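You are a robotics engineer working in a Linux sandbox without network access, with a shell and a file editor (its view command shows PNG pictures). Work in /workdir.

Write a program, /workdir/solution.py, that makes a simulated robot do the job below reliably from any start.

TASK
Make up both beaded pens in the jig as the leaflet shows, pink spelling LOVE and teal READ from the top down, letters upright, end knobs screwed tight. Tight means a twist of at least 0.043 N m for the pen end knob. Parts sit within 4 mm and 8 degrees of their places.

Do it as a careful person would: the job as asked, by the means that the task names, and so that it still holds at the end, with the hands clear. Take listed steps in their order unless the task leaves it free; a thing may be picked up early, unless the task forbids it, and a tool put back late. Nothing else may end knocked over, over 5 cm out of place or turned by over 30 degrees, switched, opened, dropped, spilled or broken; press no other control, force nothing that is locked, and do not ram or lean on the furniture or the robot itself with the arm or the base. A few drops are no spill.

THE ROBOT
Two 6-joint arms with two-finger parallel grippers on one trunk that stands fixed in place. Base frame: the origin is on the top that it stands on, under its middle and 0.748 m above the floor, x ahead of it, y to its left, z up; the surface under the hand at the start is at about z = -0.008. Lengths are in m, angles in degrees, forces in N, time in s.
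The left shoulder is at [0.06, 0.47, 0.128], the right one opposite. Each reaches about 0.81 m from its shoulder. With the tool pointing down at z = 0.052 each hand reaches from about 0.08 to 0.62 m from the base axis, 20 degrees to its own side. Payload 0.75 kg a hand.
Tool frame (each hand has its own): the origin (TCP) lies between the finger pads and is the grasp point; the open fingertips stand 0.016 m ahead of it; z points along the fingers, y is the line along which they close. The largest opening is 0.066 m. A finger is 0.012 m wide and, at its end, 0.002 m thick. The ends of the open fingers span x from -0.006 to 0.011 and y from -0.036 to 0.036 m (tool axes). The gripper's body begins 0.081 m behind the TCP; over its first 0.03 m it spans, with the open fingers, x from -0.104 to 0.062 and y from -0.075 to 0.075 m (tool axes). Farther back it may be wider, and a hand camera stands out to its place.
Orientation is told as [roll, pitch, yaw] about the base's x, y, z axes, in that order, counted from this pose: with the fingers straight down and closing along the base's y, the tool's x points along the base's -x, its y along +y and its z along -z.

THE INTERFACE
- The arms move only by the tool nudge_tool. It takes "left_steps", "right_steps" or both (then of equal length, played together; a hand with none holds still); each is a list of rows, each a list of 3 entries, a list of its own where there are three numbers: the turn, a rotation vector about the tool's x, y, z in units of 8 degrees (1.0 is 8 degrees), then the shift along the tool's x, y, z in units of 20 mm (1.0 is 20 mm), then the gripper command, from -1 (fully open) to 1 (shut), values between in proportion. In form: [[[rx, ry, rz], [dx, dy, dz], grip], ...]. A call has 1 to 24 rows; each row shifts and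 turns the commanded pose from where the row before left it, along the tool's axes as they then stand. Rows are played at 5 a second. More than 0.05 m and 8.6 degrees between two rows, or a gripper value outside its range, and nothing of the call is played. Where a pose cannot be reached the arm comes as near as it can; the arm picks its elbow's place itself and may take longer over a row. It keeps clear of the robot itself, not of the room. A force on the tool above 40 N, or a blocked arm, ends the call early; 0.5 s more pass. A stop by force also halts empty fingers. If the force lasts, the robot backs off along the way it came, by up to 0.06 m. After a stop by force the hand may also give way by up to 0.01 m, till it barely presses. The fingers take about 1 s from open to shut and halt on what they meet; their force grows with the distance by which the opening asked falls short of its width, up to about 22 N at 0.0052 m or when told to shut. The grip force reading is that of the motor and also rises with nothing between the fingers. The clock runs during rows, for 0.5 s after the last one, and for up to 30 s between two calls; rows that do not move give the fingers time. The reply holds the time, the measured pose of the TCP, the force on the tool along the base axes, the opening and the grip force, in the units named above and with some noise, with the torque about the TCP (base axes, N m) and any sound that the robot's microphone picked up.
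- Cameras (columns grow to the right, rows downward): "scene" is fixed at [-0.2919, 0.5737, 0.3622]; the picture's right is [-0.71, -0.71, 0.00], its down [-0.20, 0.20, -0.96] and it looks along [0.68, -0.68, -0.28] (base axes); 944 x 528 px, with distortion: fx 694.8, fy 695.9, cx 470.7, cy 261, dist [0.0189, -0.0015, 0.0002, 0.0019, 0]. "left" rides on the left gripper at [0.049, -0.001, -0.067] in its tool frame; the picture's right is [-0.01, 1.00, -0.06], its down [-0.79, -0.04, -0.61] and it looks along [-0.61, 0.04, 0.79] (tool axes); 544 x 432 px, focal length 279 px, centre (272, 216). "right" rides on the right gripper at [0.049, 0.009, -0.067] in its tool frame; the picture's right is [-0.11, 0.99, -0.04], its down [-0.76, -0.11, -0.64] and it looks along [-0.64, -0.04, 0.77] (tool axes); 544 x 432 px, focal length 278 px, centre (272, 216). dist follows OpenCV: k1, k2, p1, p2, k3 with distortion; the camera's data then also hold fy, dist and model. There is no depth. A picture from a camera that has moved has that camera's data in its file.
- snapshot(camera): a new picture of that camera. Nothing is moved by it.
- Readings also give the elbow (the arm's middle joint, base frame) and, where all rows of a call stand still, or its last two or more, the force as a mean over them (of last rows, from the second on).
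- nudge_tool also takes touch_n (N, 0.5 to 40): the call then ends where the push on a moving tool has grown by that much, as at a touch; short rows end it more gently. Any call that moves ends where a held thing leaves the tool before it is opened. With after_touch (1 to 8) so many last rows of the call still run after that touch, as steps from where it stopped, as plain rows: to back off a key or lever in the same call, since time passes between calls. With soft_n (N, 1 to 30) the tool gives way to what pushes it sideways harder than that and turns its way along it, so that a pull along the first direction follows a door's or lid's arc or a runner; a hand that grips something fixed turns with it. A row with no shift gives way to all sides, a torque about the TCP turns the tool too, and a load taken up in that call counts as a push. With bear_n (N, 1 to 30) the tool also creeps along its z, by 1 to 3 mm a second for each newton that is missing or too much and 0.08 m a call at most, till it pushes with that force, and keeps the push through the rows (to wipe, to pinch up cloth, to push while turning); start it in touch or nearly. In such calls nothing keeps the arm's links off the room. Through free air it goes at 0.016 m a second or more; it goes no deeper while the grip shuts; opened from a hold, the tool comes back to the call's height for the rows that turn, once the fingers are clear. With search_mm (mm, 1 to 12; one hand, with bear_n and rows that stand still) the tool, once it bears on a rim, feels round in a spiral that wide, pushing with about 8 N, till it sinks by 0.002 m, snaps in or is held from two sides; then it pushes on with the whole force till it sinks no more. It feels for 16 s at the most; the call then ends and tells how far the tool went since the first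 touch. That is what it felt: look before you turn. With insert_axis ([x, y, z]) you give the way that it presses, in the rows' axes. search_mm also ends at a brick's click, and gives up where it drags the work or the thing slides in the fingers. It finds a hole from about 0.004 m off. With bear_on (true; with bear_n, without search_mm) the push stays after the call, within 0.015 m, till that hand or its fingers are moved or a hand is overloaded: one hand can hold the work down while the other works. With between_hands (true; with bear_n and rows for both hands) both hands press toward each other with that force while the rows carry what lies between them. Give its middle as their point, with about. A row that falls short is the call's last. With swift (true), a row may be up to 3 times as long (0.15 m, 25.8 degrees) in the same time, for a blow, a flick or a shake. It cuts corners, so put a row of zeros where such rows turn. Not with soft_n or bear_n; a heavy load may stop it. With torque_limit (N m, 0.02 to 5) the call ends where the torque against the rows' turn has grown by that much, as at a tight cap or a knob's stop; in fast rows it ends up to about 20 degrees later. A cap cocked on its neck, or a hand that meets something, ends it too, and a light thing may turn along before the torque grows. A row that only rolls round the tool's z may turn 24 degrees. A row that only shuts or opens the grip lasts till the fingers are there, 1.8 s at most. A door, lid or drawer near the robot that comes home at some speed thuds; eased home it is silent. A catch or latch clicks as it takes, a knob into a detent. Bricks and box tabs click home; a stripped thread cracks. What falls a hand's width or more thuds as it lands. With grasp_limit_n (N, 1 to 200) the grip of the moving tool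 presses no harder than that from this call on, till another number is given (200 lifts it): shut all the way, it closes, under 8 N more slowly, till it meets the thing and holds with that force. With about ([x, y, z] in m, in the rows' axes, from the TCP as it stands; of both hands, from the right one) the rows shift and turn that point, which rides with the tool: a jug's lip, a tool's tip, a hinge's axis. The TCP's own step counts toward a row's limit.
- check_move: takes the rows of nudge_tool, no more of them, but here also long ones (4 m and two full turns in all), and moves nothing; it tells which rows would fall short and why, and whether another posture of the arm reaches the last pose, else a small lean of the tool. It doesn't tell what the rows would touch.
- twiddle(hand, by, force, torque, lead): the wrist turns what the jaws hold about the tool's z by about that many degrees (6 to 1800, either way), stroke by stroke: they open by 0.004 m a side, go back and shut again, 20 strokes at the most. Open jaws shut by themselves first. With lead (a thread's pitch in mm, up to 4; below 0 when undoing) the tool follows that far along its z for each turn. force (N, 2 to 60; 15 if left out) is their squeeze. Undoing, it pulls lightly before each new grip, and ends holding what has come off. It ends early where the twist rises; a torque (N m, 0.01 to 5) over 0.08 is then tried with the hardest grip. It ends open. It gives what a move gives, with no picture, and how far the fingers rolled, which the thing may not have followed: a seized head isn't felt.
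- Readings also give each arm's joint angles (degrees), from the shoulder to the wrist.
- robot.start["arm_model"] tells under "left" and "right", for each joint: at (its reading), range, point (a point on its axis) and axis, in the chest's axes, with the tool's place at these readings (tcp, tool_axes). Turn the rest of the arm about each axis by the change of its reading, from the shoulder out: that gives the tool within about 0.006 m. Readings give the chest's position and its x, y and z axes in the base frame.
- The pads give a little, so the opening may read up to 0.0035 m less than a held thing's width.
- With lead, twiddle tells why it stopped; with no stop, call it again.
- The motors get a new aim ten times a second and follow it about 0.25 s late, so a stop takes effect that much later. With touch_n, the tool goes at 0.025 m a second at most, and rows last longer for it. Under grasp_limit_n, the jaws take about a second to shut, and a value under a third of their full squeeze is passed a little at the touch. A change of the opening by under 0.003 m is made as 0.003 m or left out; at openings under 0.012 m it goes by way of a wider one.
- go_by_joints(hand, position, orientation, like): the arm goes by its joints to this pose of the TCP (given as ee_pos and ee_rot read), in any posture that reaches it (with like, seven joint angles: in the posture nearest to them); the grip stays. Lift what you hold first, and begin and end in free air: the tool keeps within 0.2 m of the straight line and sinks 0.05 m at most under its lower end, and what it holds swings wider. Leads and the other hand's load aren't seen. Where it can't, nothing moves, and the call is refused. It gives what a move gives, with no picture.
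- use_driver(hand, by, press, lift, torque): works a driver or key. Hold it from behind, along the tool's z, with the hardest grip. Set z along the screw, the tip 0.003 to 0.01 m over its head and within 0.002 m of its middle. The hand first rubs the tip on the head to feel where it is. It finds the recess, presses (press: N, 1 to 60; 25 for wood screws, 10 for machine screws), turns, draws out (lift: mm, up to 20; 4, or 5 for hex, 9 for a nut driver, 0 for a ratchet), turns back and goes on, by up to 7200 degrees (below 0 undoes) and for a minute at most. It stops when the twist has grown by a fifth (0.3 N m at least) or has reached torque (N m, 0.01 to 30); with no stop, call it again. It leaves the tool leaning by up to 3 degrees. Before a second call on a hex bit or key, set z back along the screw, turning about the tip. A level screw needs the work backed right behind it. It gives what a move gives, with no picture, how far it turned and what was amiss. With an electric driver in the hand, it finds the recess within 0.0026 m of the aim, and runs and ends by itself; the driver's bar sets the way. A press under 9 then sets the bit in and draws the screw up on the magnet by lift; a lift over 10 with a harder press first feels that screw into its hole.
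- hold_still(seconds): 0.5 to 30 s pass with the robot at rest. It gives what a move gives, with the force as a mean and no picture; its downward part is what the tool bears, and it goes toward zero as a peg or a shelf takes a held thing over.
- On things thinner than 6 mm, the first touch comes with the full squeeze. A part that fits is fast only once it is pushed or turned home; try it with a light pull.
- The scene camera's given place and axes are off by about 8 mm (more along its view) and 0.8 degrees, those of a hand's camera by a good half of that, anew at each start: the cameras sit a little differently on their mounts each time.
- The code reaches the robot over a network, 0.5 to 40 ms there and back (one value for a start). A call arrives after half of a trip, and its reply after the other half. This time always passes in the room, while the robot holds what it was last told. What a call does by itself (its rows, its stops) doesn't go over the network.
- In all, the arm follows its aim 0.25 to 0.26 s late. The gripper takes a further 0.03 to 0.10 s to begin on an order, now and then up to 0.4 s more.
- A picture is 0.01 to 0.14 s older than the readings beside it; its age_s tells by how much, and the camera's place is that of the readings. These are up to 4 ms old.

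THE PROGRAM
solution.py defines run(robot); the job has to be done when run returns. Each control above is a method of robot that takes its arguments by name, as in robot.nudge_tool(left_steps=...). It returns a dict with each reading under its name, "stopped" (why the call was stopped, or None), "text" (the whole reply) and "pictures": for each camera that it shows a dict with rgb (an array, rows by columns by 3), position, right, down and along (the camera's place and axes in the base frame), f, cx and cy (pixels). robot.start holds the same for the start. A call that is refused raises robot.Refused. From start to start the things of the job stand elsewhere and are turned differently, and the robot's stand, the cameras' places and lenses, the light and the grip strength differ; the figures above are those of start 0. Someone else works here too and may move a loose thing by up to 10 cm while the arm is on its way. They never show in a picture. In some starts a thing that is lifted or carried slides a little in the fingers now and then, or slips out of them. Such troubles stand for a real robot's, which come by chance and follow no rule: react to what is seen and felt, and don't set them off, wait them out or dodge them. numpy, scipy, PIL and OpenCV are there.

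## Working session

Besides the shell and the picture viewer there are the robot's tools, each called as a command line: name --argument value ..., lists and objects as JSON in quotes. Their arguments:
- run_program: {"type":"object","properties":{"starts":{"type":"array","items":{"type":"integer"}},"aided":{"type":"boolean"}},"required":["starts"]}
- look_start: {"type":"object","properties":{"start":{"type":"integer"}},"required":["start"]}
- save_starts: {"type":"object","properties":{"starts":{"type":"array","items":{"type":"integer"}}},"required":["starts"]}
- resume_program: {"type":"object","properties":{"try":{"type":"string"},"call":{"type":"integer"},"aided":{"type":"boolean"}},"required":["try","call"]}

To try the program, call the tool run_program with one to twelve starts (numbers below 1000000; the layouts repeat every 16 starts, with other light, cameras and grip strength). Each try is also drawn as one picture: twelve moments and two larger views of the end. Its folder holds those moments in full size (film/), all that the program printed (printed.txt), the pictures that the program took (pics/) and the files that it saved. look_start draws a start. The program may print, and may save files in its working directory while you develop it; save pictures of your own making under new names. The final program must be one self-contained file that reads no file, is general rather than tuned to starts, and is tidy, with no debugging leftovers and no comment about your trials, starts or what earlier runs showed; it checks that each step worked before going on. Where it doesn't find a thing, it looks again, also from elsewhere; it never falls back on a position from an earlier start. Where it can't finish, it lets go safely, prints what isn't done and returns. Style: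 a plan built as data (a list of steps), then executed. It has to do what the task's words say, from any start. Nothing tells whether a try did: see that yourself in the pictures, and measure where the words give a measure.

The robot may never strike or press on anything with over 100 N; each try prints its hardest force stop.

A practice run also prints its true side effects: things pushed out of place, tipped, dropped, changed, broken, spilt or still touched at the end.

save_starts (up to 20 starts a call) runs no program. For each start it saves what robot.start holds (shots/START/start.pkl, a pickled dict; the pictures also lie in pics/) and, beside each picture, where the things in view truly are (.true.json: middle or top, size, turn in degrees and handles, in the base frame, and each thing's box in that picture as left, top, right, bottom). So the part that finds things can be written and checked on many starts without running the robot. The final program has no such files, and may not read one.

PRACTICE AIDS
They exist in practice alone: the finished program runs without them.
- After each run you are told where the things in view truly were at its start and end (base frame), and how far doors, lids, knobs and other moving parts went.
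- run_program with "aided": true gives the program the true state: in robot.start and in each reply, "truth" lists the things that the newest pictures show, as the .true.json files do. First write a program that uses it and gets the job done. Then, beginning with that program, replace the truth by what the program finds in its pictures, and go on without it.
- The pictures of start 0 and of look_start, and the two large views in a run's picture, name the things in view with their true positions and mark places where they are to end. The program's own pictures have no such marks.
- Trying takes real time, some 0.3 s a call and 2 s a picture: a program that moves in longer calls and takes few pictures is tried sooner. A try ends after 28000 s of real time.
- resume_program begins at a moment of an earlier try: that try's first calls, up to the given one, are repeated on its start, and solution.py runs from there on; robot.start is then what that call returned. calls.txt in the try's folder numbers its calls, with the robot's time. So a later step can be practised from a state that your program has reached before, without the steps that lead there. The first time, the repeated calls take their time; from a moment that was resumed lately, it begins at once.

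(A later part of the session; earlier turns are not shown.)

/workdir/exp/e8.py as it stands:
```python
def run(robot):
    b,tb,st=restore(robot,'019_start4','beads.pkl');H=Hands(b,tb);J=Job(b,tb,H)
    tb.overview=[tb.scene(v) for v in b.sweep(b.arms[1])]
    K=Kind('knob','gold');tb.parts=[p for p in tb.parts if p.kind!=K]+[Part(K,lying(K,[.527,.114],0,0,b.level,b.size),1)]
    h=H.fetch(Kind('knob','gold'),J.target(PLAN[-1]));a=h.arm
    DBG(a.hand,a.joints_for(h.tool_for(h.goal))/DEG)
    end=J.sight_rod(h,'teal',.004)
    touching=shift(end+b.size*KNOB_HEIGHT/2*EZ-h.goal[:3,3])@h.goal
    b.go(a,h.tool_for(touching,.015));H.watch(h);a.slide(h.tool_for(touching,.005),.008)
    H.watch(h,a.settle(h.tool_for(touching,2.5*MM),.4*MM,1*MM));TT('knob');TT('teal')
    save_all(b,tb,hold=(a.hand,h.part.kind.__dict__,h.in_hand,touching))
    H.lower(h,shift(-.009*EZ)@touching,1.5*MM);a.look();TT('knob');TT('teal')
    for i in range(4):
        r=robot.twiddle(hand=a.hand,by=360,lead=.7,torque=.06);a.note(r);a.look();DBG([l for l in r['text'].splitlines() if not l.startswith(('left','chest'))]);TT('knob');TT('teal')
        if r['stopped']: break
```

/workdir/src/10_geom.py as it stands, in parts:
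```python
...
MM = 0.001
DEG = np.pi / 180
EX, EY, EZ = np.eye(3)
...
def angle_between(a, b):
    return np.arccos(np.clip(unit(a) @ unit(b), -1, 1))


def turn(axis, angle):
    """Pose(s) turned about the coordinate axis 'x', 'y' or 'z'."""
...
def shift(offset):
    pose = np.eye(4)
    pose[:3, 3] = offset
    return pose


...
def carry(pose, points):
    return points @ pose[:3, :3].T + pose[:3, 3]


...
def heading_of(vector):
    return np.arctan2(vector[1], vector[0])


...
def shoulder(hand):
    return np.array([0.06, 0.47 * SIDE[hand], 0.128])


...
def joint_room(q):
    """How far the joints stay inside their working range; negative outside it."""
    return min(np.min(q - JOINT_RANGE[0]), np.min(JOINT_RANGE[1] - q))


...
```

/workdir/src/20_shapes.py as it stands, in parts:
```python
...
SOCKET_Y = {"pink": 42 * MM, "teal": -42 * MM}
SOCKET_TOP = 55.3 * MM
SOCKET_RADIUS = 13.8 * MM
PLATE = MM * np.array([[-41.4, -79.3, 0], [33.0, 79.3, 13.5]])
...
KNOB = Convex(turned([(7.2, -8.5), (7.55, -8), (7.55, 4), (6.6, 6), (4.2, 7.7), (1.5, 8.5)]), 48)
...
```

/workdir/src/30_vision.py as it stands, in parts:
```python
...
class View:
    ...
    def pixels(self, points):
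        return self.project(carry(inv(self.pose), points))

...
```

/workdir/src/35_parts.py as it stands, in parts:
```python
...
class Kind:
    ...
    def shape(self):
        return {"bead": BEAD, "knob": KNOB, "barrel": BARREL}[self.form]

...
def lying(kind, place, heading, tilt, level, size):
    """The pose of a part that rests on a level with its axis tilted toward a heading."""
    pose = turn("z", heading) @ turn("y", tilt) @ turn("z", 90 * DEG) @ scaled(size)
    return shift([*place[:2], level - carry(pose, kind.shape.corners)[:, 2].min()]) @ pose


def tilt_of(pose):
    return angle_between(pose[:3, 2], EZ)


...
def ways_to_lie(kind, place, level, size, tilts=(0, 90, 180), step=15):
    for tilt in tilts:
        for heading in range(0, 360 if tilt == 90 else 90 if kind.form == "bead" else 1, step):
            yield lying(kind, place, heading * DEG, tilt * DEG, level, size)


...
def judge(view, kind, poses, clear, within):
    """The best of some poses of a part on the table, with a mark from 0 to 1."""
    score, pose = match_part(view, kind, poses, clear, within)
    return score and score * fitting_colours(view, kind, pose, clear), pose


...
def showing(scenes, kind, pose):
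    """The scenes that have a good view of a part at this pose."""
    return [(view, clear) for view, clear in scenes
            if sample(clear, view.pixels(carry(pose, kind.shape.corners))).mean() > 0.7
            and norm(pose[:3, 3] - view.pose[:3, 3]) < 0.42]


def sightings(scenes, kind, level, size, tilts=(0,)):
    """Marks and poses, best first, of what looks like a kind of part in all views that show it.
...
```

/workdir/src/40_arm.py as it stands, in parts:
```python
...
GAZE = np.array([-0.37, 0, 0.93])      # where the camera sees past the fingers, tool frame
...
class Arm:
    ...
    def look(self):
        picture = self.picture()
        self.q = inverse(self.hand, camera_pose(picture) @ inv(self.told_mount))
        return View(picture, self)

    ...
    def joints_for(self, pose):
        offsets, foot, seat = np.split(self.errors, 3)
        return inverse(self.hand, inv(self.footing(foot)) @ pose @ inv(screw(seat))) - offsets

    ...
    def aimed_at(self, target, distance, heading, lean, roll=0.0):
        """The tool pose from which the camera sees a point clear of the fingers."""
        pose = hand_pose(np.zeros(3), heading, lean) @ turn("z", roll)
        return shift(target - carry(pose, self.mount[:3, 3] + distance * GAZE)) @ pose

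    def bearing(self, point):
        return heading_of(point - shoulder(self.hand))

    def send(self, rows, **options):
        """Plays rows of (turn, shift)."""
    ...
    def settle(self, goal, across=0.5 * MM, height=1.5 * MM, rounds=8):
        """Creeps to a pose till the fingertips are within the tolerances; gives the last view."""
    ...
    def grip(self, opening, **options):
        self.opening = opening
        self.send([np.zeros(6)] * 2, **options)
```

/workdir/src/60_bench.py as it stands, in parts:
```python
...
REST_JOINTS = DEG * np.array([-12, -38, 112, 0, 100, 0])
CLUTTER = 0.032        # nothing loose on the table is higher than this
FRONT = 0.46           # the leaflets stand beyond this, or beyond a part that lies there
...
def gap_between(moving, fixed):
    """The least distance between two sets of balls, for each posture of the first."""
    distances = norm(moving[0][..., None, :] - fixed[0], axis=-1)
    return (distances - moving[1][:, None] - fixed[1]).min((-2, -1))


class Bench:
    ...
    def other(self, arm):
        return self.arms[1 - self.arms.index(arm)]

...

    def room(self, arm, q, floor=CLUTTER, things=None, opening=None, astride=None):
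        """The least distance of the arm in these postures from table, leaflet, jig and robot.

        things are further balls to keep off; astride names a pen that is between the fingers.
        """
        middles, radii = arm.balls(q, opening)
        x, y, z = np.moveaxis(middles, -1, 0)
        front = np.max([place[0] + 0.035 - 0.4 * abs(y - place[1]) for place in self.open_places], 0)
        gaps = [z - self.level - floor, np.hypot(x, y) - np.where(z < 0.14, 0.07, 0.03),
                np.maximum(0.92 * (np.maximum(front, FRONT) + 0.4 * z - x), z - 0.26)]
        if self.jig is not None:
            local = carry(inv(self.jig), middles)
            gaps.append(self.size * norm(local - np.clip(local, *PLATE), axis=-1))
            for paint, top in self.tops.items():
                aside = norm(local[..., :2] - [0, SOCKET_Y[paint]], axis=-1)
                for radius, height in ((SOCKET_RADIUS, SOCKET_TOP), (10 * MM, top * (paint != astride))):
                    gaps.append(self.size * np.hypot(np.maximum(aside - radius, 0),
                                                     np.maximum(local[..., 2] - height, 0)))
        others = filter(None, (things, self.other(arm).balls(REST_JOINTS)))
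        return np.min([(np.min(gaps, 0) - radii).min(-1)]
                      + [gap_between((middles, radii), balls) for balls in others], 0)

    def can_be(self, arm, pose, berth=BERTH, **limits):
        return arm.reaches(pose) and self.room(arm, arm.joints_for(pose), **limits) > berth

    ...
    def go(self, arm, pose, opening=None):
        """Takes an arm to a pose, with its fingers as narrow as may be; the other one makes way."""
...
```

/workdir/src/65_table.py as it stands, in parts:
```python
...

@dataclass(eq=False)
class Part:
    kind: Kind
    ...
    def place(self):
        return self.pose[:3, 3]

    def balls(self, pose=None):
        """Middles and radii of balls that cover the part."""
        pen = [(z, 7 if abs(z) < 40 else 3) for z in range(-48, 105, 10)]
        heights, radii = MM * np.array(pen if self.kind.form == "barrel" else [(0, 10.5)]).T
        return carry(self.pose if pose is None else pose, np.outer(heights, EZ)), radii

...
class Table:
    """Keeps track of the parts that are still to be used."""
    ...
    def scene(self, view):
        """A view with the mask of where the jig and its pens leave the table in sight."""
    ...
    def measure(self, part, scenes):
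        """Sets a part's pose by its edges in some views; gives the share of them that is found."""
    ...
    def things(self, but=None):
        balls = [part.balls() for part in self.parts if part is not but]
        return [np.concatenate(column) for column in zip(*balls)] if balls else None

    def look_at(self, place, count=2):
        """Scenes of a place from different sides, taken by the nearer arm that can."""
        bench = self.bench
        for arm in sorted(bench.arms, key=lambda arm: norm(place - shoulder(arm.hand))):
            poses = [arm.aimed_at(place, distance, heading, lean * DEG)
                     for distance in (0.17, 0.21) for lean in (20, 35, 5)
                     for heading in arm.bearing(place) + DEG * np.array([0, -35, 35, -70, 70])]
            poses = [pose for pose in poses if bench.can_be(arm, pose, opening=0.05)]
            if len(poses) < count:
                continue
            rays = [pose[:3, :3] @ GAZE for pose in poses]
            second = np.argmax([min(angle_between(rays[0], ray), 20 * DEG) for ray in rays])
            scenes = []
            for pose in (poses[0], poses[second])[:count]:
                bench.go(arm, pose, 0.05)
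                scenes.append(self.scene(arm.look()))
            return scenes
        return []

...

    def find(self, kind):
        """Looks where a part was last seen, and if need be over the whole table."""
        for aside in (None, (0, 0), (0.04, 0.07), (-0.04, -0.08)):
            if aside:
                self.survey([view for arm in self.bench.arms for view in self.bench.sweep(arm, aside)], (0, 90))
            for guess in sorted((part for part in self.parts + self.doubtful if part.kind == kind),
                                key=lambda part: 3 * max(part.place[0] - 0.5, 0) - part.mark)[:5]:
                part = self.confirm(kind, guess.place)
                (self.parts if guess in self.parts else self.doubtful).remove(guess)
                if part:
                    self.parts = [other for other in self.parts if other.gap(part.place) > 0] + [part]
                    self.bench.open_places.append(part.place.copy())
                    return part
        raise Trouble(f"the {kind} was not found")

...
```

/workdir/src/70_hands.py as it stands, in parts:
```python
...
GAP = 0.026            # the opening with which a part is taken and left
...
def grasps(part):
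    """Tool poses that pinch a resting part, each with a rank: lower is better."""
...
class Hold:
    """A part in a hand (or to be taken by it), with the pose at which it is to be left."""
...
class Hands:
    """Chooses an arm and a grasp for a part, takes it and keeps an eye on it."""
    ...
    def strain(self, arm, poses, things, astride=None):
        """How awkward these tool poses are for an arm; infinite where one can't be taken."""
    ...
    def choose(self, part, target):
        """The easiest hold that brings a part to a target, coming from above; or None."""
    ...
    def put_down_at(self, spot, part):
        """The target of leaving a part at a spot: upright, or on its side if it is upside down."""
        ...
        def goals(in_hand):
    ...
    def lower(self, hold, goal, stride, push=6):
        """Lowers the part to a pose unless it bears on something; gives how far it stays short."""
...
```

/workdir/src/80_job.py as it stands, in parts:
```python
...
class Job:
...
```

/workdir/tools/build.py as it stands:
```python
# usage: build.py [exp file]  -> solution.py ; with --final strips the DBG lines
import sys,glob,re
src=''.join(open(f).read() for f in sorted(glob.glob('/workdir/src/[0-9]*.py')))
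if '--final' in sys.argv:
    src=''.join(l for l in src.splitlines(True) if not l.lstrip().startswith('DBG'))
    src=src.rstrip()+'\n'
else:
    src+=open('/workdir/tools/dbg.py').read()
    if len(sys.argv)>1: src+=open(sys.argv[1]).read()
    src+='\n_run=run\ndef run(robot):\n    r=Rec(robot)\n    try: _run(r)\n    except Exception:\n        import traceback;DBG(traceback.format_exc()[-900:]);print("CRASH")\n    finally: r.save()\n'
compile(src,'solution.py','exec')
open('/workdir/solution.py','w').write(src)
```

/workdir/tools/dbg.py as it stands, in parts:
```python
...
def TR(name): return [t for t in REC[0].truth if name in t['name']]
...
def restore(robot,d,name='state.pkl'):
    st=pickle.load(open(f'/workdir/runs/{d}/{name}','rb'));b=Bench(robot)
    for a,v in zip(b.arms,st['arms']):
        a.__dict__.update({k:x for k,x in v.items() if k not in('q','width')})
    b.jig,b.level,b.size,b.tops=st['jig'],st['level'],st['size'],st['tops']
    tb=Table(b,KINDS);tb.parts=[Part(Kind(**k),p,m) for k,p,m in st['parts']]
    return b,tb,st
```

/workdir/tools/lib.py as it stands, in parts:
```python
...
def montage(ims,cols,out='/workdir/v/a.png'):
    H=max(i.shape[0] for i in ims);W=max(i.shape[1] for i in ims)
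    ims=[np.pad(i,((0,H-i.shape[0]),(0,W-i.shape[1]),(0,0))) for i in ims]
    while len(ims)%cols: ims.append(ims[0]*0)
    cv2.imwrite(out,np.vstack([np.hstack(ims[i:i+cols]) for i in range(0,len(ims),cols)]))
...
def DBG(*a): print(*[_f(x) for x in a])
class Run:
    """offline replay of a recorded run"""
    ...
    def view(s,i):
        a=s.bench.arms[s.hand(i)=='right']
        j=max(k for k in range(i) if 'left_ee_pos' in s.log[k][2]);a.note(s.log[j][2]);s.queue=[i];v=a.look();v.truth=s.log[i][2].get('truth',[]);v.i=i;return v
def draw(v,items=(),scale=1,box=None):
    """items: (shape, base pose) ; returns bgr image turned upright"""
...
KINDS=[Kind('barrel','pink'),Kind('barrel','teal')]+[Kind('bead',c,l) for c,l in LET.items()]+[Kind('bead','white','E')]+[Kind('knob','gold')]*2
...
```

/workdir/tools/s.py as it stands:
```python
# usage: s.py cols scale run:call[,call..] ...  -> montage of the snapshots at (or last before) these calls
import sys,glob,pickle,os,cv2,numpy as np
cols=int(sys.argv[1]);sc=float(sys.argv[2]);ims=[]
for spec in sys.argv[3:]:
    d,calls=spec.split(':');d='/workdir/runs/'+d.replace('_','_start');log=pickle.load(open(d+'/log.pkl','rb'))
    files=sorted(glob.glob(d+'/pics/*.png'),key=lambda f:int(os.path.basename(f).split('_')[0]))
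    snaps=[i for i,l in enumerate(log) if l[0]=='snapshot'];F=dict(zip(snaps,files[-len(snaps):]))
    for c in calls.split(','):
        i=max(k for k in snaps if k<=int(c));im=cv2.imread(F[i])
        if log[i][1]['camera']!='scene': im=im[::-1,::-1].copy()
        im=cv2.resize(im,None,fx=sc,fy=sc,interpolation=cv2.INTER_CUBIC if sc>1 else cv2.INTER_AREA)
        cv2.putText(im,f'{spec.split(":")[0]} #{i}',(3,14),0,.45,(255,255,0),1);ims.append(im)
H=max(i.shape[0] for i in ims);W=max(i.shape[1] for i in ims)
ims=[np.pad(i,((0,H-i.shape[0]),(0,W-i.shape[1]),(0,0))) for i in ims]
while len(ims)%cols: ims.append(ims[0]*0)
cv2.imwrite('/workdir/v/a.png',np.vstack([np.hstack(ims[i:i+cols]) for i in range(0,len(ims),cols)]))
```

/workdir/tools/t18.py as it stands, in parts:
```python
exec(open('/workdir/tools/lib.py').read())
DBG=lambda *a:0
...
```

```bash
cd /workdir && cat >> tools/lib.py <<'EOF'
def load_state(d,name='state.pkl'):
    R=Run(d,name);b=R.bench;st=R.state;b.tops=st['tops'];tb=Table(b,KINDS);tb.parts=[Part(Kind(**k),p,m) for k,p,m in st['parts']]
    b.open_places=st.get('open_places',b.open_places)
    return R,b,tb
def why(b,tb,part,n=8):
    rows=[]
    for arm,(tool,rank) in itertools.product(b.arms,grasps(part)):
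        way=[tool,tool@shift(-.025*EZ),tool@shift(-.05*EZ),shift(.01*EZ)@tool];q=np.array([arm.joints_for(p) for p in way])
        jr=min(map(joint_room,q))/DEG;r0=b.room(arm,q,-2*MM,None,GAP)/MM;r1=b.room(arm,q,-2*MM,tb.things(but=part),GAP)/MM
        rows.append((min(jr-1,r1.min()-2),arm.hand,round(heading_of(-tool[:,0])/DEG),rank,jr,r0,r1))
    for r in sorted(rows,key=lambda r:-r[0])[:n]: DBG(*r)
EOF
cat > tools/t20.py <<'EOF'
exec(open('/workdir/tools/lib.py').read())
R,b,tb=load_state('019_start4','beads.pkl')
part=[p for p in tb.parts if p.place[0]>.52][0];b.open_places.append(part.place)
why(b,tb,part)
H=Hands(b,tb)
print(H.choose(part,H.put_down_at(np.array([.2,-.04,b.level]),part)))
print(H.choose(part,H.put_down_at(np.array([.16,-.04,b.level]),part)))
EOF
python tools/t20.py | cut -c1-200
```

```text
2.015 left -150 4 15.017 [4.015 28.163 41.538 14.015] [4.015 28.163 41.538 14.015]
1.279 left -150 5 17.258 [3.279 24.929 46.58 13.279] [3.279 24.929 46.58 13.279]
0.838 left 30 2 16.756 [2.838 24.489 46.14 12.838] [2.838 24.489 46.14 12.838]
0.049 left 30 3 16.394 [2.049 20.627 39.206 12.049] [2.049 20.627 39.206 12.049]
-1.472 left 30 1 14.037 [0.528 15.76 30.992 4.208] [0.528 15.76 30.992 4.208]
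-6.088 left -150 0 -5.088 [-1.399 7.801 17.001 2.281] [-1.399 7.801 17.001 2.281]
-21.258 left -150 1 -12.345 [-19.258 -13.374 -7.161 -14.933] [-19.258 -13.374 -7.161 -14.933]
-23.997 right 30 3 -13.079 [-21.997 -15.03 11.641 -21.988] [-21.997 -15.03 11.641 -21.988]
None
None
```

```bash
cd /workdir && cat >> tools/t20.py <<'EOF'
DBG(part.pose, tilt_of(part.pose)/DEG, b.level)
arm=b.arms[0]
for tool,rank in grasps(part):
    way=[tool,tool@shift(-.025*EZ),tool@shift(-.05*EZ),shift(.01*EZ)@tool]
    c=H.strain(arm,way,None)
    if c<1e9:
        ih=inv(tool)@part.pose
        for g in H.put_down_at(np.array([.2,-.04,b.level]),part).goals(ih):
            th=g@inv(ih);DBG(rank,joint_room(arm.joints_for(th))/DEG,b.room(arm,arm.joints_for(th),-2*MM,None,GAP)/MM)
EOF
python tools/t20.py | cut -c1-200 | tail -n +11 | head -20
```

```text
[-0.48 -0. 0.831 0.531 0.831 0. 0.48 0.117 -0. 0.959 0. 0.003 0. 0. 0. 1.] 90. -0.005
```

```bash
cd /workdir && cat > tools/t21.py <<'EOF'
exec(open('/workdir/tools/lib.py').read())
R0,b0,tb=load_state('019_start4','beads.pkl')
K=Kind('knob','gold');ims=[]
for d,calls,pl in (('022_start4',(19,21),(.422,-.119)),('023_start4',(20,22),(.528,.116))):
    R=Run(d)
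    for a,a0 in zip(R.bench.arms,b0.arms): a.errors,a.mount,a.balance,a.told_mount=a0.errors,a0.mount,a0.balance,a0.told_mount
    vs=[R.view(i) for i in R.snaps[-2:]];sc=[tb.scene(v) for v in vs]
    p=Part(K,lying(K,pl,0,0,b0.level,b0.size),1);sh=tb.measure(p,sc);DBG(sh,p.place)
    for v in vs:
        ims.append(draw(v,[],6,(v.pixels(p.place),26)));ims.append(draw(v,[(KNOB,p.pose)],6,(v.pixels(p.place),26)))
montage(ims,4)
EOF
python tools/t21.py
```

```text
0.902 [0.422 -0.117 0.003]
0.878 [0.53 0.114 0.003]
```

View /workdir/v/a.png

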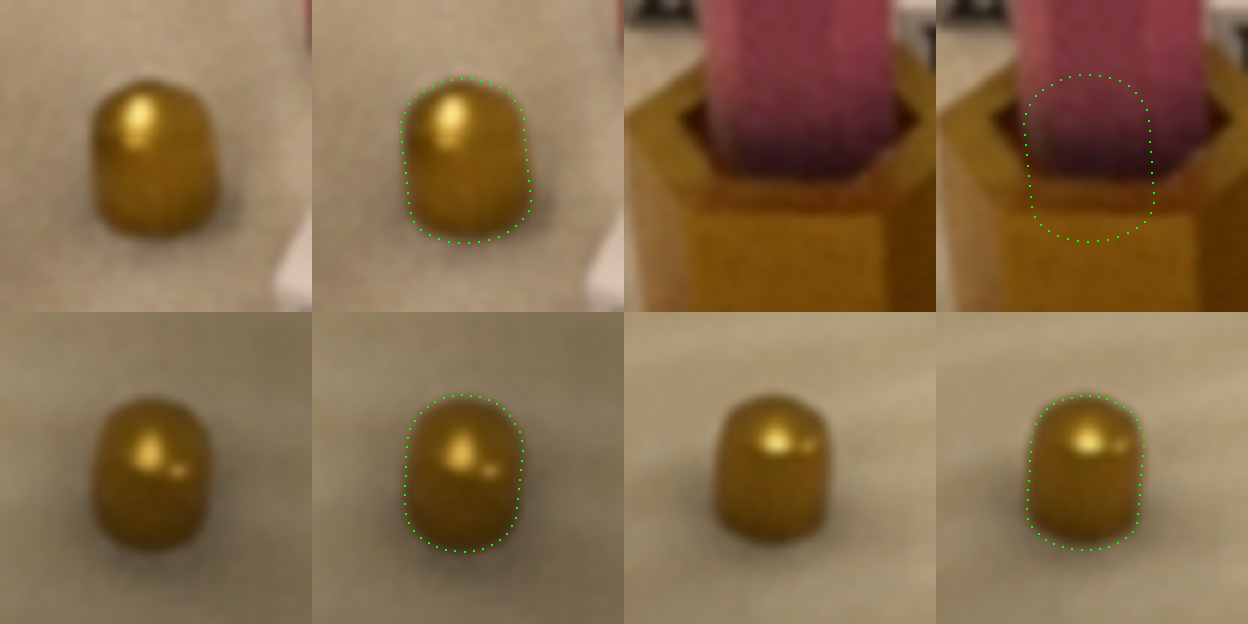

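```bash
cd /workdir && python - <<'EOF'
p='src/60_bench.py';s=open(p).read()
a=s.index('    def room(self');b=s.index('    def can_be')
s=s[:a]+'''    def jig_gap(self, points, astride=None):
        """How far points are from the jig and its pens, but for the pen that is named."""
        if self.jig is None:
            return np.ones(points.shape[:-1])
        local = carry(inv(self.jig), points)
        gaps = [norm(local - np.clip(local, *PLATE), axis=-1)]
        for paint, top in self.tops.items():
            aside = norm(local[..., :2] - [0, SOCKET_Y[paint]], axis=-1)
            for radius, height in ((SOCKET_RADIUS, SOCKET_TOP), (10 * MM, top * (paint != astride))):
                gaps.append(np.hypot(np.maximum(aside - radius, 0),
                                     np.maximum(local[..., 2] - height, 0)))
        return self.size * np.min(gaps, 0)

    def room(self, arm, q, floor=CLUTTER, things=None, opening=None, astride=None):
        """The least distance of the arm in these postures from table, leaflet, jig and robot.

        things are further balls to keep off; astride names a pen that is between the fingers.
        """
        middles, radii = arm.balls(q, opening)
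        x, y, z = np.moveaxis(middles, -1, 0)
        front = np.max([place[0] + 0.035 - 0.4 * abs(y - place[1]) for place in self.open_places], 0)
        gaps = [z - self.level - floor, np.hypot(x, y) - np.where(z < 0.14, 0.07, 0.03),
                np.maximum(0.92 * (np.maximum(front, FRONT) + 0.4 * z - x), z - 0.26),
                self.jig_gap(middles, astride)]
        others = filter(None, (things, self.other(arm).balls(REST_JOINTS)))
        return np.min([(np.min(gaps, 0) - radii).min(-1)]
                      + [gap_between((middles, radii), balls) for balls in others], 0)

'''+s[b:]
open(p,'w').write(s)

p='src/65_table.py';s=open(p).read()
a=s.index('    def look_at');b=s.index('    def find')
s=s[:a]+'''    def look_at(self, place):
        """Two scenes of a place from different sides, past the jig where that can be done."""
        bench, outlooks = self.bench, []
        for arm in sorted(bench.arms, key=lambda arm: norm(place - shoulder(arm.hand))):
            for distance, lean, aside in itertools.product((0.16, 0.21), (20, 35, 5, -10),
                                                           (0, -30, 30, -60, 60)):
                pose = arm.aimed_at(place, distance, arm.bearing(place) + aside * DEG, lean * DEG)
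                if bench.can_be(arm, pose, 0.01, opening=0.05):
                    ray = pose[:3, :3] @ GAZE
                    past = bench.jig_gap(place - np.outer(np.arange(0.02, distance, 0.005), ray)).min()
                    outlooks.append((max(12 - past / MM, 0) + 0.03 * len(outlooks), arm, pose, ray))
        pairs = [pair for pair in itertools.combinations(outlooks, 2) if pair[0][1] is pair[1][1]]
        scenes = []
        for _, arm, pose, _ in min(pairs, default=(), key=lambda pair: (
                pair[0][0] + pair[1][0] - 12 * min(angle_between(pair[0][3], pair[1][3]), 30 * DEG))):
            bench.go(arm, pose, 0.05)
            scenes.append(self.scene(arm.look()))
        return scenes

    def examine(self, kind, pose, scenes):
        """The way of lying at about this place that agrees best with close views."""
        def marked(tilt):
            poses = [pose] if kind.form == "barrel" else list(
                ways_to_lie(kind, pose[:3, 3], self.bench.level, self.bench.size, (tilt,)))
            part = Part(kind, max((judge(view, kind, poses, clear, 4 * MM) for view, clear in scenes),
                                  key=lambda result: result[0])[1], 0)
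            share = self.measure(part, scenes)
            likeness = np.mean([judge(view, kind, [part.pose], clear, MM)[0] for view, clear in scenes])
            part.mark = 0.7 * likeness + 0.3 * share - 0.04 * (tilt > 0)
            DBG("  examine", kind, tilt, part.place, likeness, share)
            return part

        scenes = showing(scenes, kind, pose) or scenes
        return max(map(marked, (0,) if kind.form == "barrel" else (0, 90, 180)), key=lambda part: part.mark)

    def confirm(self, kind, place):
        """The part of a kind that close views show at or near a place, or None."""
        scenes = self.look_at(place)
        found = sightings(scenes, kind, self.bench.level, self.bench.size, (0, 90))
        for mark, pose in sorted(found, key=lambda found: norm(found[1][:3, 3] - place)):
            if mark > 0.5:
                part = self.examine(kind, pose, scenes)
                rivals = [self.examine(rival, pose, scenes).mark for rival in LOOKALIKES.get(kind, ())]
                DBG("confirm", kind, part.place, tilt_of(part.pose) / DEG, part.mark, rivals)
                if part.mark > 0.6 and max(rivals, default=0) < 0.65:
                    return part
        return None

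'''+s[b:]
s=s.replace('''@dataclass(eq=False)
class Part:''','''LOOKALIKES = {Kind("knob", "gold"): (Kind("bead", "yellow", "A"), Kind("bead", "orange", "O"))}


@dataclass(eq=False)
class Part:''')
open(p,'w').write(s)
EOF
python tools/build.py exp/e8.py
```

```text
(no output)
```

resume_program --try "019_start4" --call 493 --aided true

```text
start 4: the program ran to its end; ended at 825 s after 120 calls; force stops 0; side effects: the hand isn't clear of pen pink bead1; picture: runs/024_start4/film.png
truly, at the start (base frame, m): pink pen barrel middle [0.281, 0.126, 0.01], turned 83.0 degrees; white letter bead middle [0.433, -0.151, 0.001], turned -36.0 degrees; purple letter bead middle [0.462, -0.226, 0.001], turned -148.0 degrees; orange letter bead middle [0.424, -0.198, 0.001], turned -47.0 degrees; red letter bead middle [0.457, -0.09, 0.001], turned -52.0 degrees; teal pen barrel middle [0.325, 0.117, 0.011], turned -98.0 degrees; green letter bead middle [0.408, -0.288, 0.001], turned 65.0 degrees; yellow letter bead middle [0.278, -0.012, 0.001], turned 68.0 degrees; white letter bead middle [0.471, -0.128, 0.001], turned -130.0 degrees; blue letter bead middle [0.302, -0.092, 0.001], turned -114.0 degrees; pen end knob middle [0.42, -0.116, 0.002], turned -136.0 degrees; pen end knob middle [0.527, 0.114, 0.002], turned 34.0 degrees; pen rest middle [0.305, 0.126, 0.001], turned -97.0 degrees; leaflet middle [0.61, -0.166, 0.121], turned -97.0 degrees; flower type block middle [0.362, 0.283, 0.005], turned -48.0 degrees; letter b type block middle [0.428, 0.325, 0.005], turned -50.0 degrees
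truly, at the end (base frame, m): pink pen barrel middle [0.358, -0.089, 0.082], turned -36.0 degrees; white letter bead middle [0.433, -0.151, 0.001], turned -36.0 degrees; purple letter bead middle [0.349, -0.168, 0.127], turned 138.0 degrees; orange letter bead middle [0.424, -0.198, 0.001], turned -47.0 degrees; red letter bead middle [0.457, -0.09, 0.001], turned -52.0 degrees; teal pen barrel middle [0.35, -0.169, 0.081], turned 84.0 degrees; green letter bead middle [0.349, -0.168, 0.098], turned -58.0 degrees; yellow letter bead middle [0.349, -0.168, 0.113], turned -29.0 degrees; white letter bead middle [0.471, -0.128, 0.001], turned -130.0 degrees; blue letter bead middle [0.348, -0.168, 0.142], turned -40.0 degrees; pen end knob middle [0.42, -0.116, 0.002], turned -136.0 degrees; pen end knob middle [0.347, -0.168, 0.159], turned -77.0 degrees; leaflet middle [0.61, -0.166, 0.121], turned -97.0 degrees; pen rest middle [0.305, 0.126, 0.001], turned -97.0 degrees; flower type block middle [0.362, 0.283, 0.005], turned -48.0 degrees
```

```bash
cd /workdir && cat runs/024_start4/dbg.txt | cut -c1-700 | tail -90
```

```text
#22   examine gold knob 0 [0.531 0.114 0.003] 0.853 0.955
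#22   examine gold knob 90 [0.528 0.115 0.003] 0.788 0.661
#22   examine gold knob 180 [0.529 0.115 0.002] 0.817 0.536
#22   examine yellow A bead 0 [0.528 0.11 0.002] 0.325 0.339
#22   examine yellow A bead 90 [0.532 0.109 0.002] 0.312 0.265
#22   examine yellow A bead 180 [0.53 0.117 0.002] 0.328 0.389
#22   examine orange O bead 0 [0.526 0.109 0.003] 0.001 0.252
#22   examine orange O bead 90 [0.535 0.115 0.002] 0.002 0.25
#22   examine orange O bead 180 [0.526 0.109 0.003] 0.001 0.253
#22 confirm gold knob [0.531 0.114 0.003] 0.003 0.883 (0.329 0.076)
#25 close in 0.947 0.813 [0.53 0.114 0.003]
#34 close in 0.953 0.713 [0.53 0.114 0.002]
#41 watch 0.014 0.827 0.94 [1.458 0.012 11.031] [-0.503 0.012 0.029] [0.001 2.321 0.]
#43 watch 0.014 0.81 0.951 [1.414 -0.063 11.032] [-0.043 -0.075 0.001] [0.001 0.947 -0.]
#44   lower 5.57 [0. 0.] [-0.6 -0.5 0.4] 0.014
#45   lower 4.374 [0.421 0.293] [-0.9 -0.7 1.1] 0.014
#46   lower 1.806 [0.063 -0.024] [-0.4 0.7 0.1] 0.014
#47   lower -1.571 [1.344 1.57] [-0.8 1.6 1.8] 0.014
#57   examine gold knob 0 [0.16 -0.039 0.002] 0.851 0.854
#57   examine gold knob 90 [0.163 -0.041 0.003] 0.752 0.592
#57   examine gold knob 180 [0.164 -0.042 0.004] 0.614 0.456
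#57   examine yellow A bead 0 [0.165 -0.043 0.002] 0.316 0.293
#57   examine yellow A bead 90 [0.163 -0.04 0.003] 0.3 0.287
#57   examine yellow A bead 180 [0.167 -0.044 0.003] 0.272 0.214
#57   examine orange O bead 0 [0.158 -0.047 0.003] 0.001 0.233
#57   examine orange O bead 90 [0.165 -0.037 0.002] 0. 0.266
#57   examine orange O bead 180 [0.158 -0.047 0.003] 0.001 0.221
#57 confirm gold knob [0.16 -0.039 0.002] 0.001 0.852 (0.309 0.07)
#60 close in 0.844 0.866 [0.16 -0.04 0.002]
#65 close in 0.865 0.793 [0.16 -0.04 0.002]
#76 watch 0.014 0.818 0.979 [0.379 -0.032 12.201] [-0.172 -0.032 0.001] [-0. 0.342 0.]
#76 right [45.592 12.633 84.91 0.63 83.144 3.016]
#78 watch 0.014 0.823 0.933 [0.447 0. 12.237] [0.067 0.032 0.036] [0.001 -1.127 -0.]
#80 watch 0.014 0.846 0.972 [0.354 -0.029 12.225] [-0.093 -0.03 -0.012] [-0. 1.283 0.]
#82 watch 0.014 0.826 0.931 [0.3 -0.029 12.334] [-0.054 0.001 0.108] [0.001 0.317 0.]
#82 rod [-0.4 0.5 -0.4] 0.569
#84 watch 0.014 0.778 0.845 [0.311 -0.031 12.421] [0.011 -0.003 0.088] [-0.001 0.917 0.]
#102 watch 0.014 0.796 0.913 [0.315 -0.009 12.503] [0.005 0.022 0.081] [-0.001 0.855 0.]
#102 TRUE pen end knob [0.42 -0.116 0.002] -136. 0 (-0.006 0.01)
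#102 TRUE pen end knob [0.352 -0.169 0.166] -102. 2 (0.158 0.175)
#102 TRUE teal pen barrel [0.351 -0.169 0.081] 84. 0 (0.007 0.156)
#102 SAVED state.pkl
#102   lower 11.148 [0. 0.] [2.1 1.8 -0.3] 0.014
#103   lower 10.322 [0.598 0.416] [1.6 2.2 0.5] 0.014
#104   lower 8.922 [0.611 0.283] [2. 3. 0.1] 0.014
#105   lower 7.224 [0.542 -0.043] [2.3 3.3 0.] 0.014
#106   lower 7.012 [-0.616 1.11] [1.4 2.4 -0.1] 0.014
#107   lower 5.313 [-0.485 0.026] [0.7 2.1 0.6] 0.014
#108   lower 5.313 [-0.485 0.026] [2.4 3.2 1.3] 0.014
#109   lower 5.24 [0.147 -0.201] [0.7 2.2 2.7] 0.014
#110   lower 5.148 [0.578 -0.302] [2.7 2.2 4.3] 0.014
#111   lower 5.154 [0.607 -0.273] [1.5 2.8 5.8] 0.014
#112 TRUE pen end knob [0.42 -0.116 0.002] -136. 0 (-0.006 0.01)
#112 TRUE pen end knob [0.352 -0.169 0.161] -103. 0 (0.153 0.169)
#112 TRUE teal pen barrel [0.352 -0.169 0.081] 83. 0 (0.007 0.156)
#114 (clock: 741.5 right_ee_pos: [0.35, -0.1703, 0.1698] right_ee_rot: [0.5, -2.2, 43.3] right_ft_force: [-0.1, -1.1, -1.2] right_mean force: [-0.51, -0.48, -0.68] right_wrist_torque: [0.06, -0.07, -0.02] right_gripper_width: 0.0243 right_gripper_force: 0.1 right_joint angles: [45.7, 10.4, 0.0, 87.8, 0.4, 79.7, 2.4] right_elbow: [0.1389, -0.389, 0.412] fingers rolled: 360.0 strokes: 4)
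#114 TRUE pen end knob [0.42 -0.116 0.002] -136. 0 (-0.006 0.01)
#114 TRUE pen end knob [0.351 -0.169 0.16] -109. 0 (0.152 0.168)
#114 TRUE teal pen barrel [0.351 -0.169 0.081] 78. 0 (0.007 0.156)
#116 (clock: 769.2 right_ee_pos: [0.35, -0.1721, 0.1607] right_ee_rot: [0.1, -2.5, 43.7] right_ft_force: [0.6, 1.5, -0.8] right_mean force: [0.85, 0.44, -0.67] right_wrist_torque: [0.0, 0.0, 0.03] right_gripper_width: 0.024 right_gripper_force: 0.0 right_joint angles: [45.8, 10.2, 0.0, 89.9, 0.0, 77.4, 2.0] right_elbow: [0.1381, -0.3899, 0.413] fingers rolled: 360.0 strokes: 4)
#116 TRUE pen end knob [0.42 -0.116 0.002] -136. 0 (-0.006 0.01)
#116 TRUE pen end knob [0.353 -0.167 0.159] -105. 1 (0.151 0.168)
#116 TRUE teal pen barrel [0.352 -0.168 0.081] 81. 1 (0.007 0.156)
#118 (clock: 796.7 right_ee_pos: [0.3491, -0.174, 0.1543] right_ee_rot: [0.0, -3.5, 44.3] right_ft_force: [2.5, 1.8, -0.3] right_mean force: [2.24, 2.04, 0.17] right_wrist_torque: [0.02, 0.03, -0.02] right_gripper_width: 0.0237 right_gripper_force: 0.0 right_joint angles: [45.7, 9.4, 0.0, 92.2, -0.1, 74.9, 1.3] right_elbow: [0.1351, -0.3931, 0.4139] fingers rolled: 360.0 strokes: 4)
#118 TRUE pen end knob [0.42 -0.116 0.002] -136. 0 (-0.006 0.01)
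#118 TRUE pen end knob [0.351 -0.169 0.159] 30. 0 (0.151 0.167)
#118 TRUE teal pen barrel [0.351 -0.169 0.081] 84. 0 (0.007 0.156)
#120 (clock: 825.1 right_ee_pos: [0.3465, -0.172, 0.1476] right_ee_rot: [-0.3, -3.9, 45.7] right_ft_force: [0.2, 0.9, -1.3] right_mean force: [0.29, 0.16, -1.0] right_wrist_torque: [0.09, -0.03, 0.01] right_gripper_width: 0.0231 right_gripper_force: 0.0 right_joint angles: [46.3, 9.4, 0.0, 93.6, -0.3, 73.2, 0.6] right_elbow: [0.134, -0.392, 0.4142] fingers rolled: 360.0 strokes: 4)
#120 TRUE pen end knob [0.42 -0.116 0.002] -136. 0 (-0.006 0.01)
#120 TRUE pen end knob [0.347 -0.168 0.159] -77. 2 (0.15 0.167)
#120 TRUE teal pen barrel [0.35 -0.169 0.081] 84. 2 (0.007 0.156)
```

```bash
cd /workdir && python tools/s.py 3 0.8 024_4:102,112,114,116,118,120 && python - <<'EOF'
import pickle
L=pickle.load(open('/workdir/runs/024_start4/log.pkl','rb'))
print(L[113][2]['text'][-400:]);print(L[113][2].keys())
EOF
tail -12 runs/024_start4/calls.txt | cut -c1-200
```

```text
t_ft_force: [-0.1, -1.1, -1.2]
right_mean force: [-0.51, -0.48, -0.68]
right_wrist_torque: [0.06, -0.07, -0.02]
right_gripper_width: 0.0243
right_gripper_force: 0.1
right_joint angles: [45.7, 10.4, 0.0, 87.8, 0.4, 79.7, 2.4]
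right_elbow: [0.1389, -0.389, 0.412]
chest position: [0.0001, -0.0001, 0.1279]
chest axes: [[1.0, 0.0, 0.0], [0.0, 1.0, 0.0], [0.0, 0.0, 1.0]]
fingers rolled: 360.0
strokes: 4
dict_keys(['stopped', 'text', 'clock', 'left_ee_pos', 'left_ee_rot', 'left_ft_force', 'left_mean force', 'left_wrist_torque', 'left_gripper_width', 'left_gripper_force', 'left_joint angles', 'left_elbow', 'right_ee_pos', 'right_ee_rot', 'right_ft_force', 'right_mean force', 'right_wrist_torque', 'right_gripper_width', 'right_gripper_force', 'right_joint angles', 'right_elbow', 'chest position', 'chest axes', 'fingers rolled', 'strokes', 'truth', 'pictures'])
602 712.4 s nudge_tool
603 713.5 s nudge_tool
604 714.6 s nudge_tool
605 714.7 s snapshot
606 741.5 s twiddle
607 741.5 s snapshot
608 769.2 s twiddle
609 769.2 s snapshot
610 796.7 s twiddle
611 796.7 s snapshot
612 825.1 s twiddle
613 825.1 s snapshot
```

View /workdir/v/a.png

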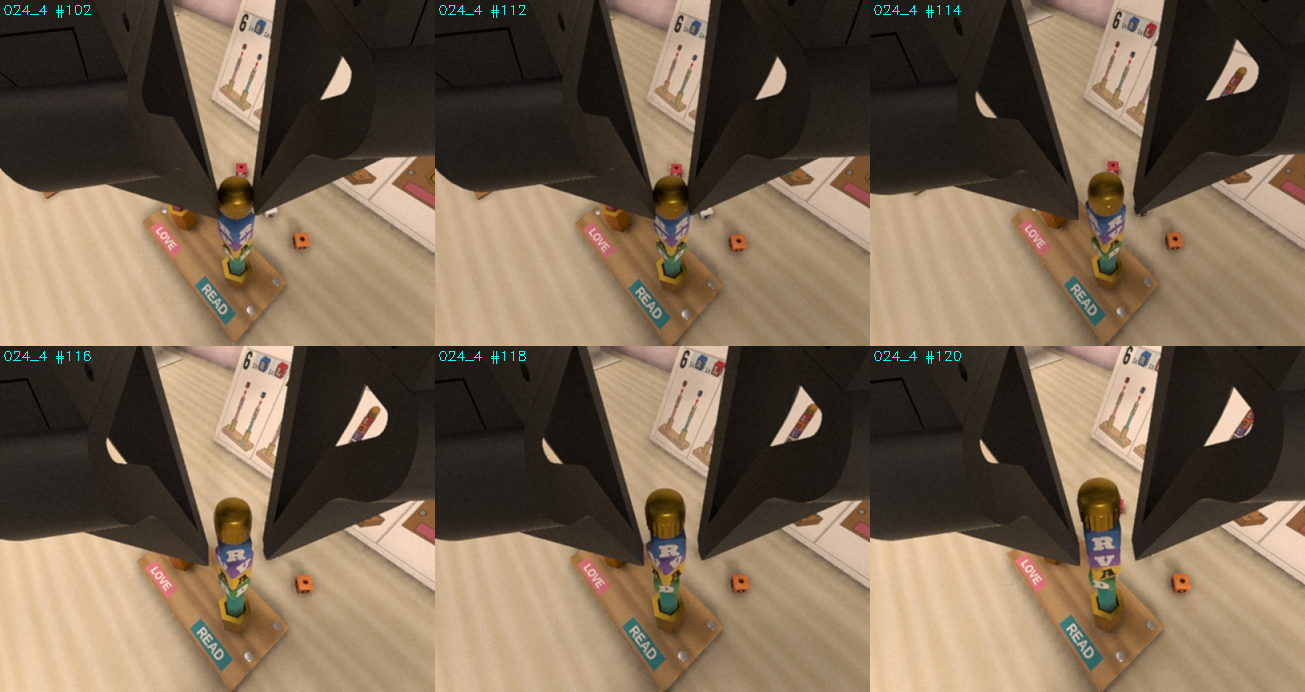

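```bash
cd /workdir && cat > exp/e10.py <<'EOF'
def run(robot):
    b,tb,st=restore(robot,'024_start4');H=Hands(b,tb);J=Job(b,tb,H)
    hand,k,ih,touching=st['hold'];a=b.arms[hand=='right'];h=Hold(a,Part(Kind(**k),touching,1),ih,touching)
    H.lower(h,shift(-.009*EZ)@touching,1.5*MM,3);a.look()
    base=a.pose@turn('z',-a.q[5])
    def tr():
        k=[t for t in TR('knob') if t['centre'][2]>.1];p=TR('teal');bl=TR('blue')
        return [(t['centre'],t['yaw'],t['tilt']) for t in k],[t['yaw'] for t in p+bl]
    for stroke in range(7):
        tq=[]
        while a.q[5]<125*DEG:
            a.send([np.r_[0,0,20*DEG,0,0,0]]*2+[np.zeros(6)]*2);tq.append(a.reply['right_wrist_torque'][2])
            extra=[k for k in a.reply if not k.startswith(('left','right','chest')) and k not in('stopped','text','clock','truth','pictures')]
            if extra: DBG([(k,a.reply[k]) for k in extra])
        a.look();DBG(stroke,tq,a.force,a.width,(a.pose-base)[:3,3]/MM,tr())
        a.grip(.024)
        a.send([np.r_[0,0,(-150*DEG-a.q[5])/14,0,0,0]]*14)
        a.settle(base@turn('z',-150*DEG),.8*MM,1*MM);DBG('open',tr());a.grip(0)
EOF
python tools/build.py exp/e10.py
```

```text
(no output)
```

resume_program --try "024_start4" --call 595 --aided true

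```text
start 4: the program ran to its end; ended at 831 s after 123 calls; force stops 0; side effects: pen teal knob is still touched; picture: runs/025_start4/film.png
truly, at the start (base frame, m): pink pen barrel middle [0.281, 0.126, 0.01], turned 83.0 degrees; white letter bead middle [0.433, -0.151, 0.001], turned -36.0 degrees; purple letter bead middle [0.462, -0.226, 0.001], turned -148.0 degrees; orange letter bead middle [0.424, -0.198, 0.001], turned -47.0 degrees; red letter bead middle [0.457, -0.09, 0.001], turned -52.0 degrees; teal pen barrel middle [0.325, 0.117, 0.011], turned -98.0 degrees; green letter bead middle [0.408, -0.288, 0.001], turned 65.0 degrees; yellow letter bead middle [0.278, -0.012, 0.001], turned 68.0 degrees; white letter bead middle [0.471, -0.128, 0.001], turned -130.0 degrees; blue letter bead middle [0.302, -0.092, 0.001], turned -114.0 degrees; pen end knob middle [0.42, -0.116, 0.002], turned -136.0 degrees; pen end knob middle [0.527, 0.114, 0.002], turned 34.0 degrees; pen rest middle [0.305, 0.126, 0.001], turned -97.0 degrees; leaflet middle [0.61, -0.166, 0.121], turned -97.0 degrees; flower type block middle [0.362, 0.283, 0.005], turned -48.0 degrees; letter b type block middle [0.428, 0.325, 0.005], turned -50.0 degrees
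truly, at the end (base frame, m): pink pen barrel middle [0.358, -0.089, 0.082], turned -36.0 degrees; white letter bead middle [0.433, -0.151, 0.001], turned -36.0 degrees; purple letter bead middle [0.35, -0.17, 0.127], turned -100.0 degrees; orange letter bead middle [0.424, -0.198, 0.001], turned -47.0 degrees; red letter bead middle [0.457, -0.09, 0.001], turned -52.0 degrees; teal pen barrel middle [0.351, -0.169, 0.081], turned 83.0 degrees; green letter bead middle [0.35, -0.17, 0.098], turned -9.0 degrees; yellow letter bead middle [0.351, -0.169, 0.113], turned 80.0 degrees; white letter bead middle [0.471, -0.128, 0.001], turned -130.0 degrees; blue letter bead middle [0.35, -0.17, 0.142], turned -10.0 degrees; pen end knob middle [0.42, -0.116, 0.002], turned -136.0 degrees; pen end knob middle [0.35, -0.17, 0.157], turned -101.0 degrees; leaflet middle [0.61, -0.166, 0.121], turned -97.0 degrees; letter x type block middle [0.312, 0.474, 0.005], turned -128.0 degrees; letter l type block middle [0.285, 0.416, 0.006], turned -133.0 degrees; letter i type block middle [0.371, 0.457, 0.006], turned -62.0 degrees
```

```bash
cd /workdir && cat runs/025_start4/dbg.txt | cut -c1-300 | tail -90
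```

```text
#2   lower 11.114 [0. 0.] [2.1 1.8 -0.3] 0.014
#3   lower 11.225 [0.438 0.448] [2.3 2.5 0.8] 0.014
#4   lower 8.825 [0.26 0.393] [2.5 3.1 -0.1] 0.014
#5   lower 7.425 [0.331 0.161] [3.6 3.7 1.3] 0.014
#6   lower 6.124 [-0.003 -0.069] [2. 2.5 -0.1] 0.014
#7   lower 5.527 [0.142 -0.269] [2.6 2.7 0.5] 0.014
#8   lower 5.518 [0.014 -0.244] [2.8 2.9 1.4] 0.014
#9   lower 5.514 [0.012 -0.591] [1.3 0.6 2.8] 0.014
#15 0 (0. -0.01 0.02 0.02) [3.5 2. 3.5] 0.014 [-0.204 0.432 -0.39] ((((0.352 -0.169 0.16) 93. 0)) (77. -12.))
#26 open ((((0.352 -0.169 0.161) 94. 0)) (78. -12.))
#35 1 (0.01 0. 0.05 0.01 0.02 0.02 -0.02) [2.6 2.1 0.5] 0.014 [0.521 -0.894 0.619] ((((0.352 -0.17 0.16) 168. 1)) (78. -11.))
#38 open ((((0.352 -0.17 0.16) 169. 1)) (80. -10.))
#47 2 (0.02 0.03 0.04 -0.04 0.04 0.03 0.06) [1. 0.8 -0.2] 0.014 [-0.181 -1.052 -0.459] ((((0.352 -0.17 0.16) -106. 0)) (78. -12.))
#54 open ((((0.351 -0.169 0.159) -104. 0)) (79. -11.))
#63 3 (0.02 0. -0.02 0.06 0. -0.02 0.01) [1.3 2. 0.8] 0.014 [0.428 0.322 -0.294] ((((0.353 -0.169 0.159) -16. 1)) (78. -12.))
#70 open ((((0.352 -0.169 0.159) -15. 0)) (79. -11.))
#79 4 (0.03 0. 0. -0.01 0.04 0.03 0.05) [0.7 1.1 -0.1] 0.014 [1.002 -0.515 0.368] ((((0.353 -0.169 0.159) 73. 1)) (78. -12.))
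#86 open ((((0.353 -0.169 0.158) 74. 1)) (80. -11.))
#95 5 (0.03 0.02 0. 0.01 0.02 -0.01 0.01) [1.8 2.6 -0.4] 0.014 [-1.177 -2.448 -0.493] ((((0.351 -0.171 0.158) 159. 1)) (79. -11.))
#102 open ((((0.35 -0.171 0.158) 160. 1)) (81. -10.))
#111 6 (0. 0.04 0.01 0.02 0.04 0.01 0.09) [2.2 3.1 -0.4] 0.014 [-1.631 -0.395 0.058] ((((0.351 -0.172 0.158) -108. 2)) (76. -14.))
#122 open ((((0.35 -0.171 0.157) -101. 1)) (83. -10.))
```

```bash
cd /workdir && tail -2 runs/025_start4/calls.txt; cat > exp/e11.py <<'EOF'
def run(robot):
    b,tb,st=restore(robot,'024_start4');a=b.arms[1]
    base=a.pose@turn('z',-a.q[5])
    def tr():
        k=[t for t in TR('knob') if t['centre'][2]>.1];p=TR('teal');bl=TR('blue')
        return [(t['centre'],t['yaw'],t['tilt']) for t in k],[t['yaw'] for t in p+bl]
    for lim in (4,7,10,15,200):
        a.grip(.024)
        a.send([np.r_[0,0,(-150*DEG-a.q[5])/14,0,0,0]]*14)
        a.settle(base@turn('z',-150*DEG),.8*MM,1*MM);DBG('open',tr());a.grip(0,grasp_limit_n=lim);DBG(lim,a.width*1000,a.reply['right_gripper_force'])
        tq=[];ys=[]
        for i in range(12):
            a.send([np.r_[0,0,8*DEG,0,0,0]]*1+[np.zeros(6)]*3);tq.append(a.reply['right_wrist_torque'][2])
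            extra=[k for k in a.reply if not k.startswith(('left','right','chest')) and k not in('stopped','text','clock','truth','pictures')]
            if extra: DBG([(k,a.reply[k]) for k in extra])
            if i%2: a.look();ys.append(tr()[0][0][1]-tr()[1][0])
        DBG(tq,ys,a.force,a.width,a.reply['right_gripper_force'],(a.pose-base)[:3,3]/MM,tr())
    DBG(a.reply['text'])
    a.grip(.024);a.look();DBG(tr())
EOF
python tools/build.py exp/e11.py
```

```text
717 829.9 s snapshot
718 831.0 s nudge_tool
```

resume_program --try "025_start4" --call 718 --aided true

```text
start 4: the program ran to its end; ended at 914 s after 100 calls; force stops 0; side effects: pen teal knob is still touched; picture: runs/026_start4/film.png
truly, at the start (base frame, m): pink pen barrel middle [0.281, 0.126, 0.01], turned 83.0 degrees; white letter bead middle [0.433, -0.151, 0.001], turned -36.0 degrees; purple letter bead middle [0.462, -0.226, 0.001], turned -148.0 degrees; orange letter bead middle [0.424, -0.198, 0.001], turned -47.0 degrees; red letter bead middle [0.457, -0.09, 0.001], turned -52.0 degrees; teal pen barrel middle [0.325, 0.117, 0.011], turned -98.0 degrees; green letter bead middle [0.408, -0.288, 0.001], turned 65.0 degrees; yellow letter bead middle [0.278, -0.012, 0.001], turned 68.0 degrees; white letter bead middle [0.471, -0.128, 0.001], turned -130.0 degrees; blue letter bead middle [0.302, -0.092, 0.001], turned -114.0 degrees; pen end knob middle [0.42, -0.116, 0.002], turned -136.0 degrees; pen end knob middle [0.527, 0.114, 0.002], turned 34.0 degrees; pen rest middle [0.305, 0.126, 0.001], turned -97.0 degrees; leaflet middle [0.61, -0.166, 0.121], turned -97.0 degrees; flower type block middle [0.362, 0.283, 0.005], turned -48.0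 degrees; letter b type block middle [0.428, 0.325, 0.005], turned -50.0 degrees
truly, at the end (base frame, m): pink pen barrel middle [0.358, -0.089, 0.082], turned -36.0 degrees; white letter bead middle [0.433, -0.151, 0.001], turned -36.0 degrees; purple letter bead middle [0.346, -0.166, 0.127], turned -99.0 degrees; orange letter bead middle [0.424, -0.198, 0.001], turned -47.0 degrees; red letter bead middle [0.457, -0.09, 0.001], turned -52.0 degrees; teal pen barrel middle [0.349, -0.168, 0.081], turned 84.0 degrees; green letter bead middle [0.348, -0.168, 0.098], turned -10.0 degrees; yellow letter bead middle [0.347, -0.167, 0.113], turned 82.0 degrees; white letter bead middle [0.471, -0.128, 0.001], turned -130.0 degrees; blue letter bead middle [0.346, -0.166, 0.141], turned -9.0 degrees; pen end knob middle [0.42, -0.116, 0.002], turned -136.0 degrees; pen end knob middle [0.345, -0.166, 0.157], turned -101.0 degrees; leaflet middle [0.61, -0.166, 0.121], turned -97.0 degrees; letter x type block middle [0.312, 0.474, 0.005], turned -128.0 degrees; letter l type block middle [0.285, 0.416, 0.006], turned -133.0 degrees; letter i type block middle [0.371, 0.457, 0.006], turned -62.0 degrees
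CRASH
```

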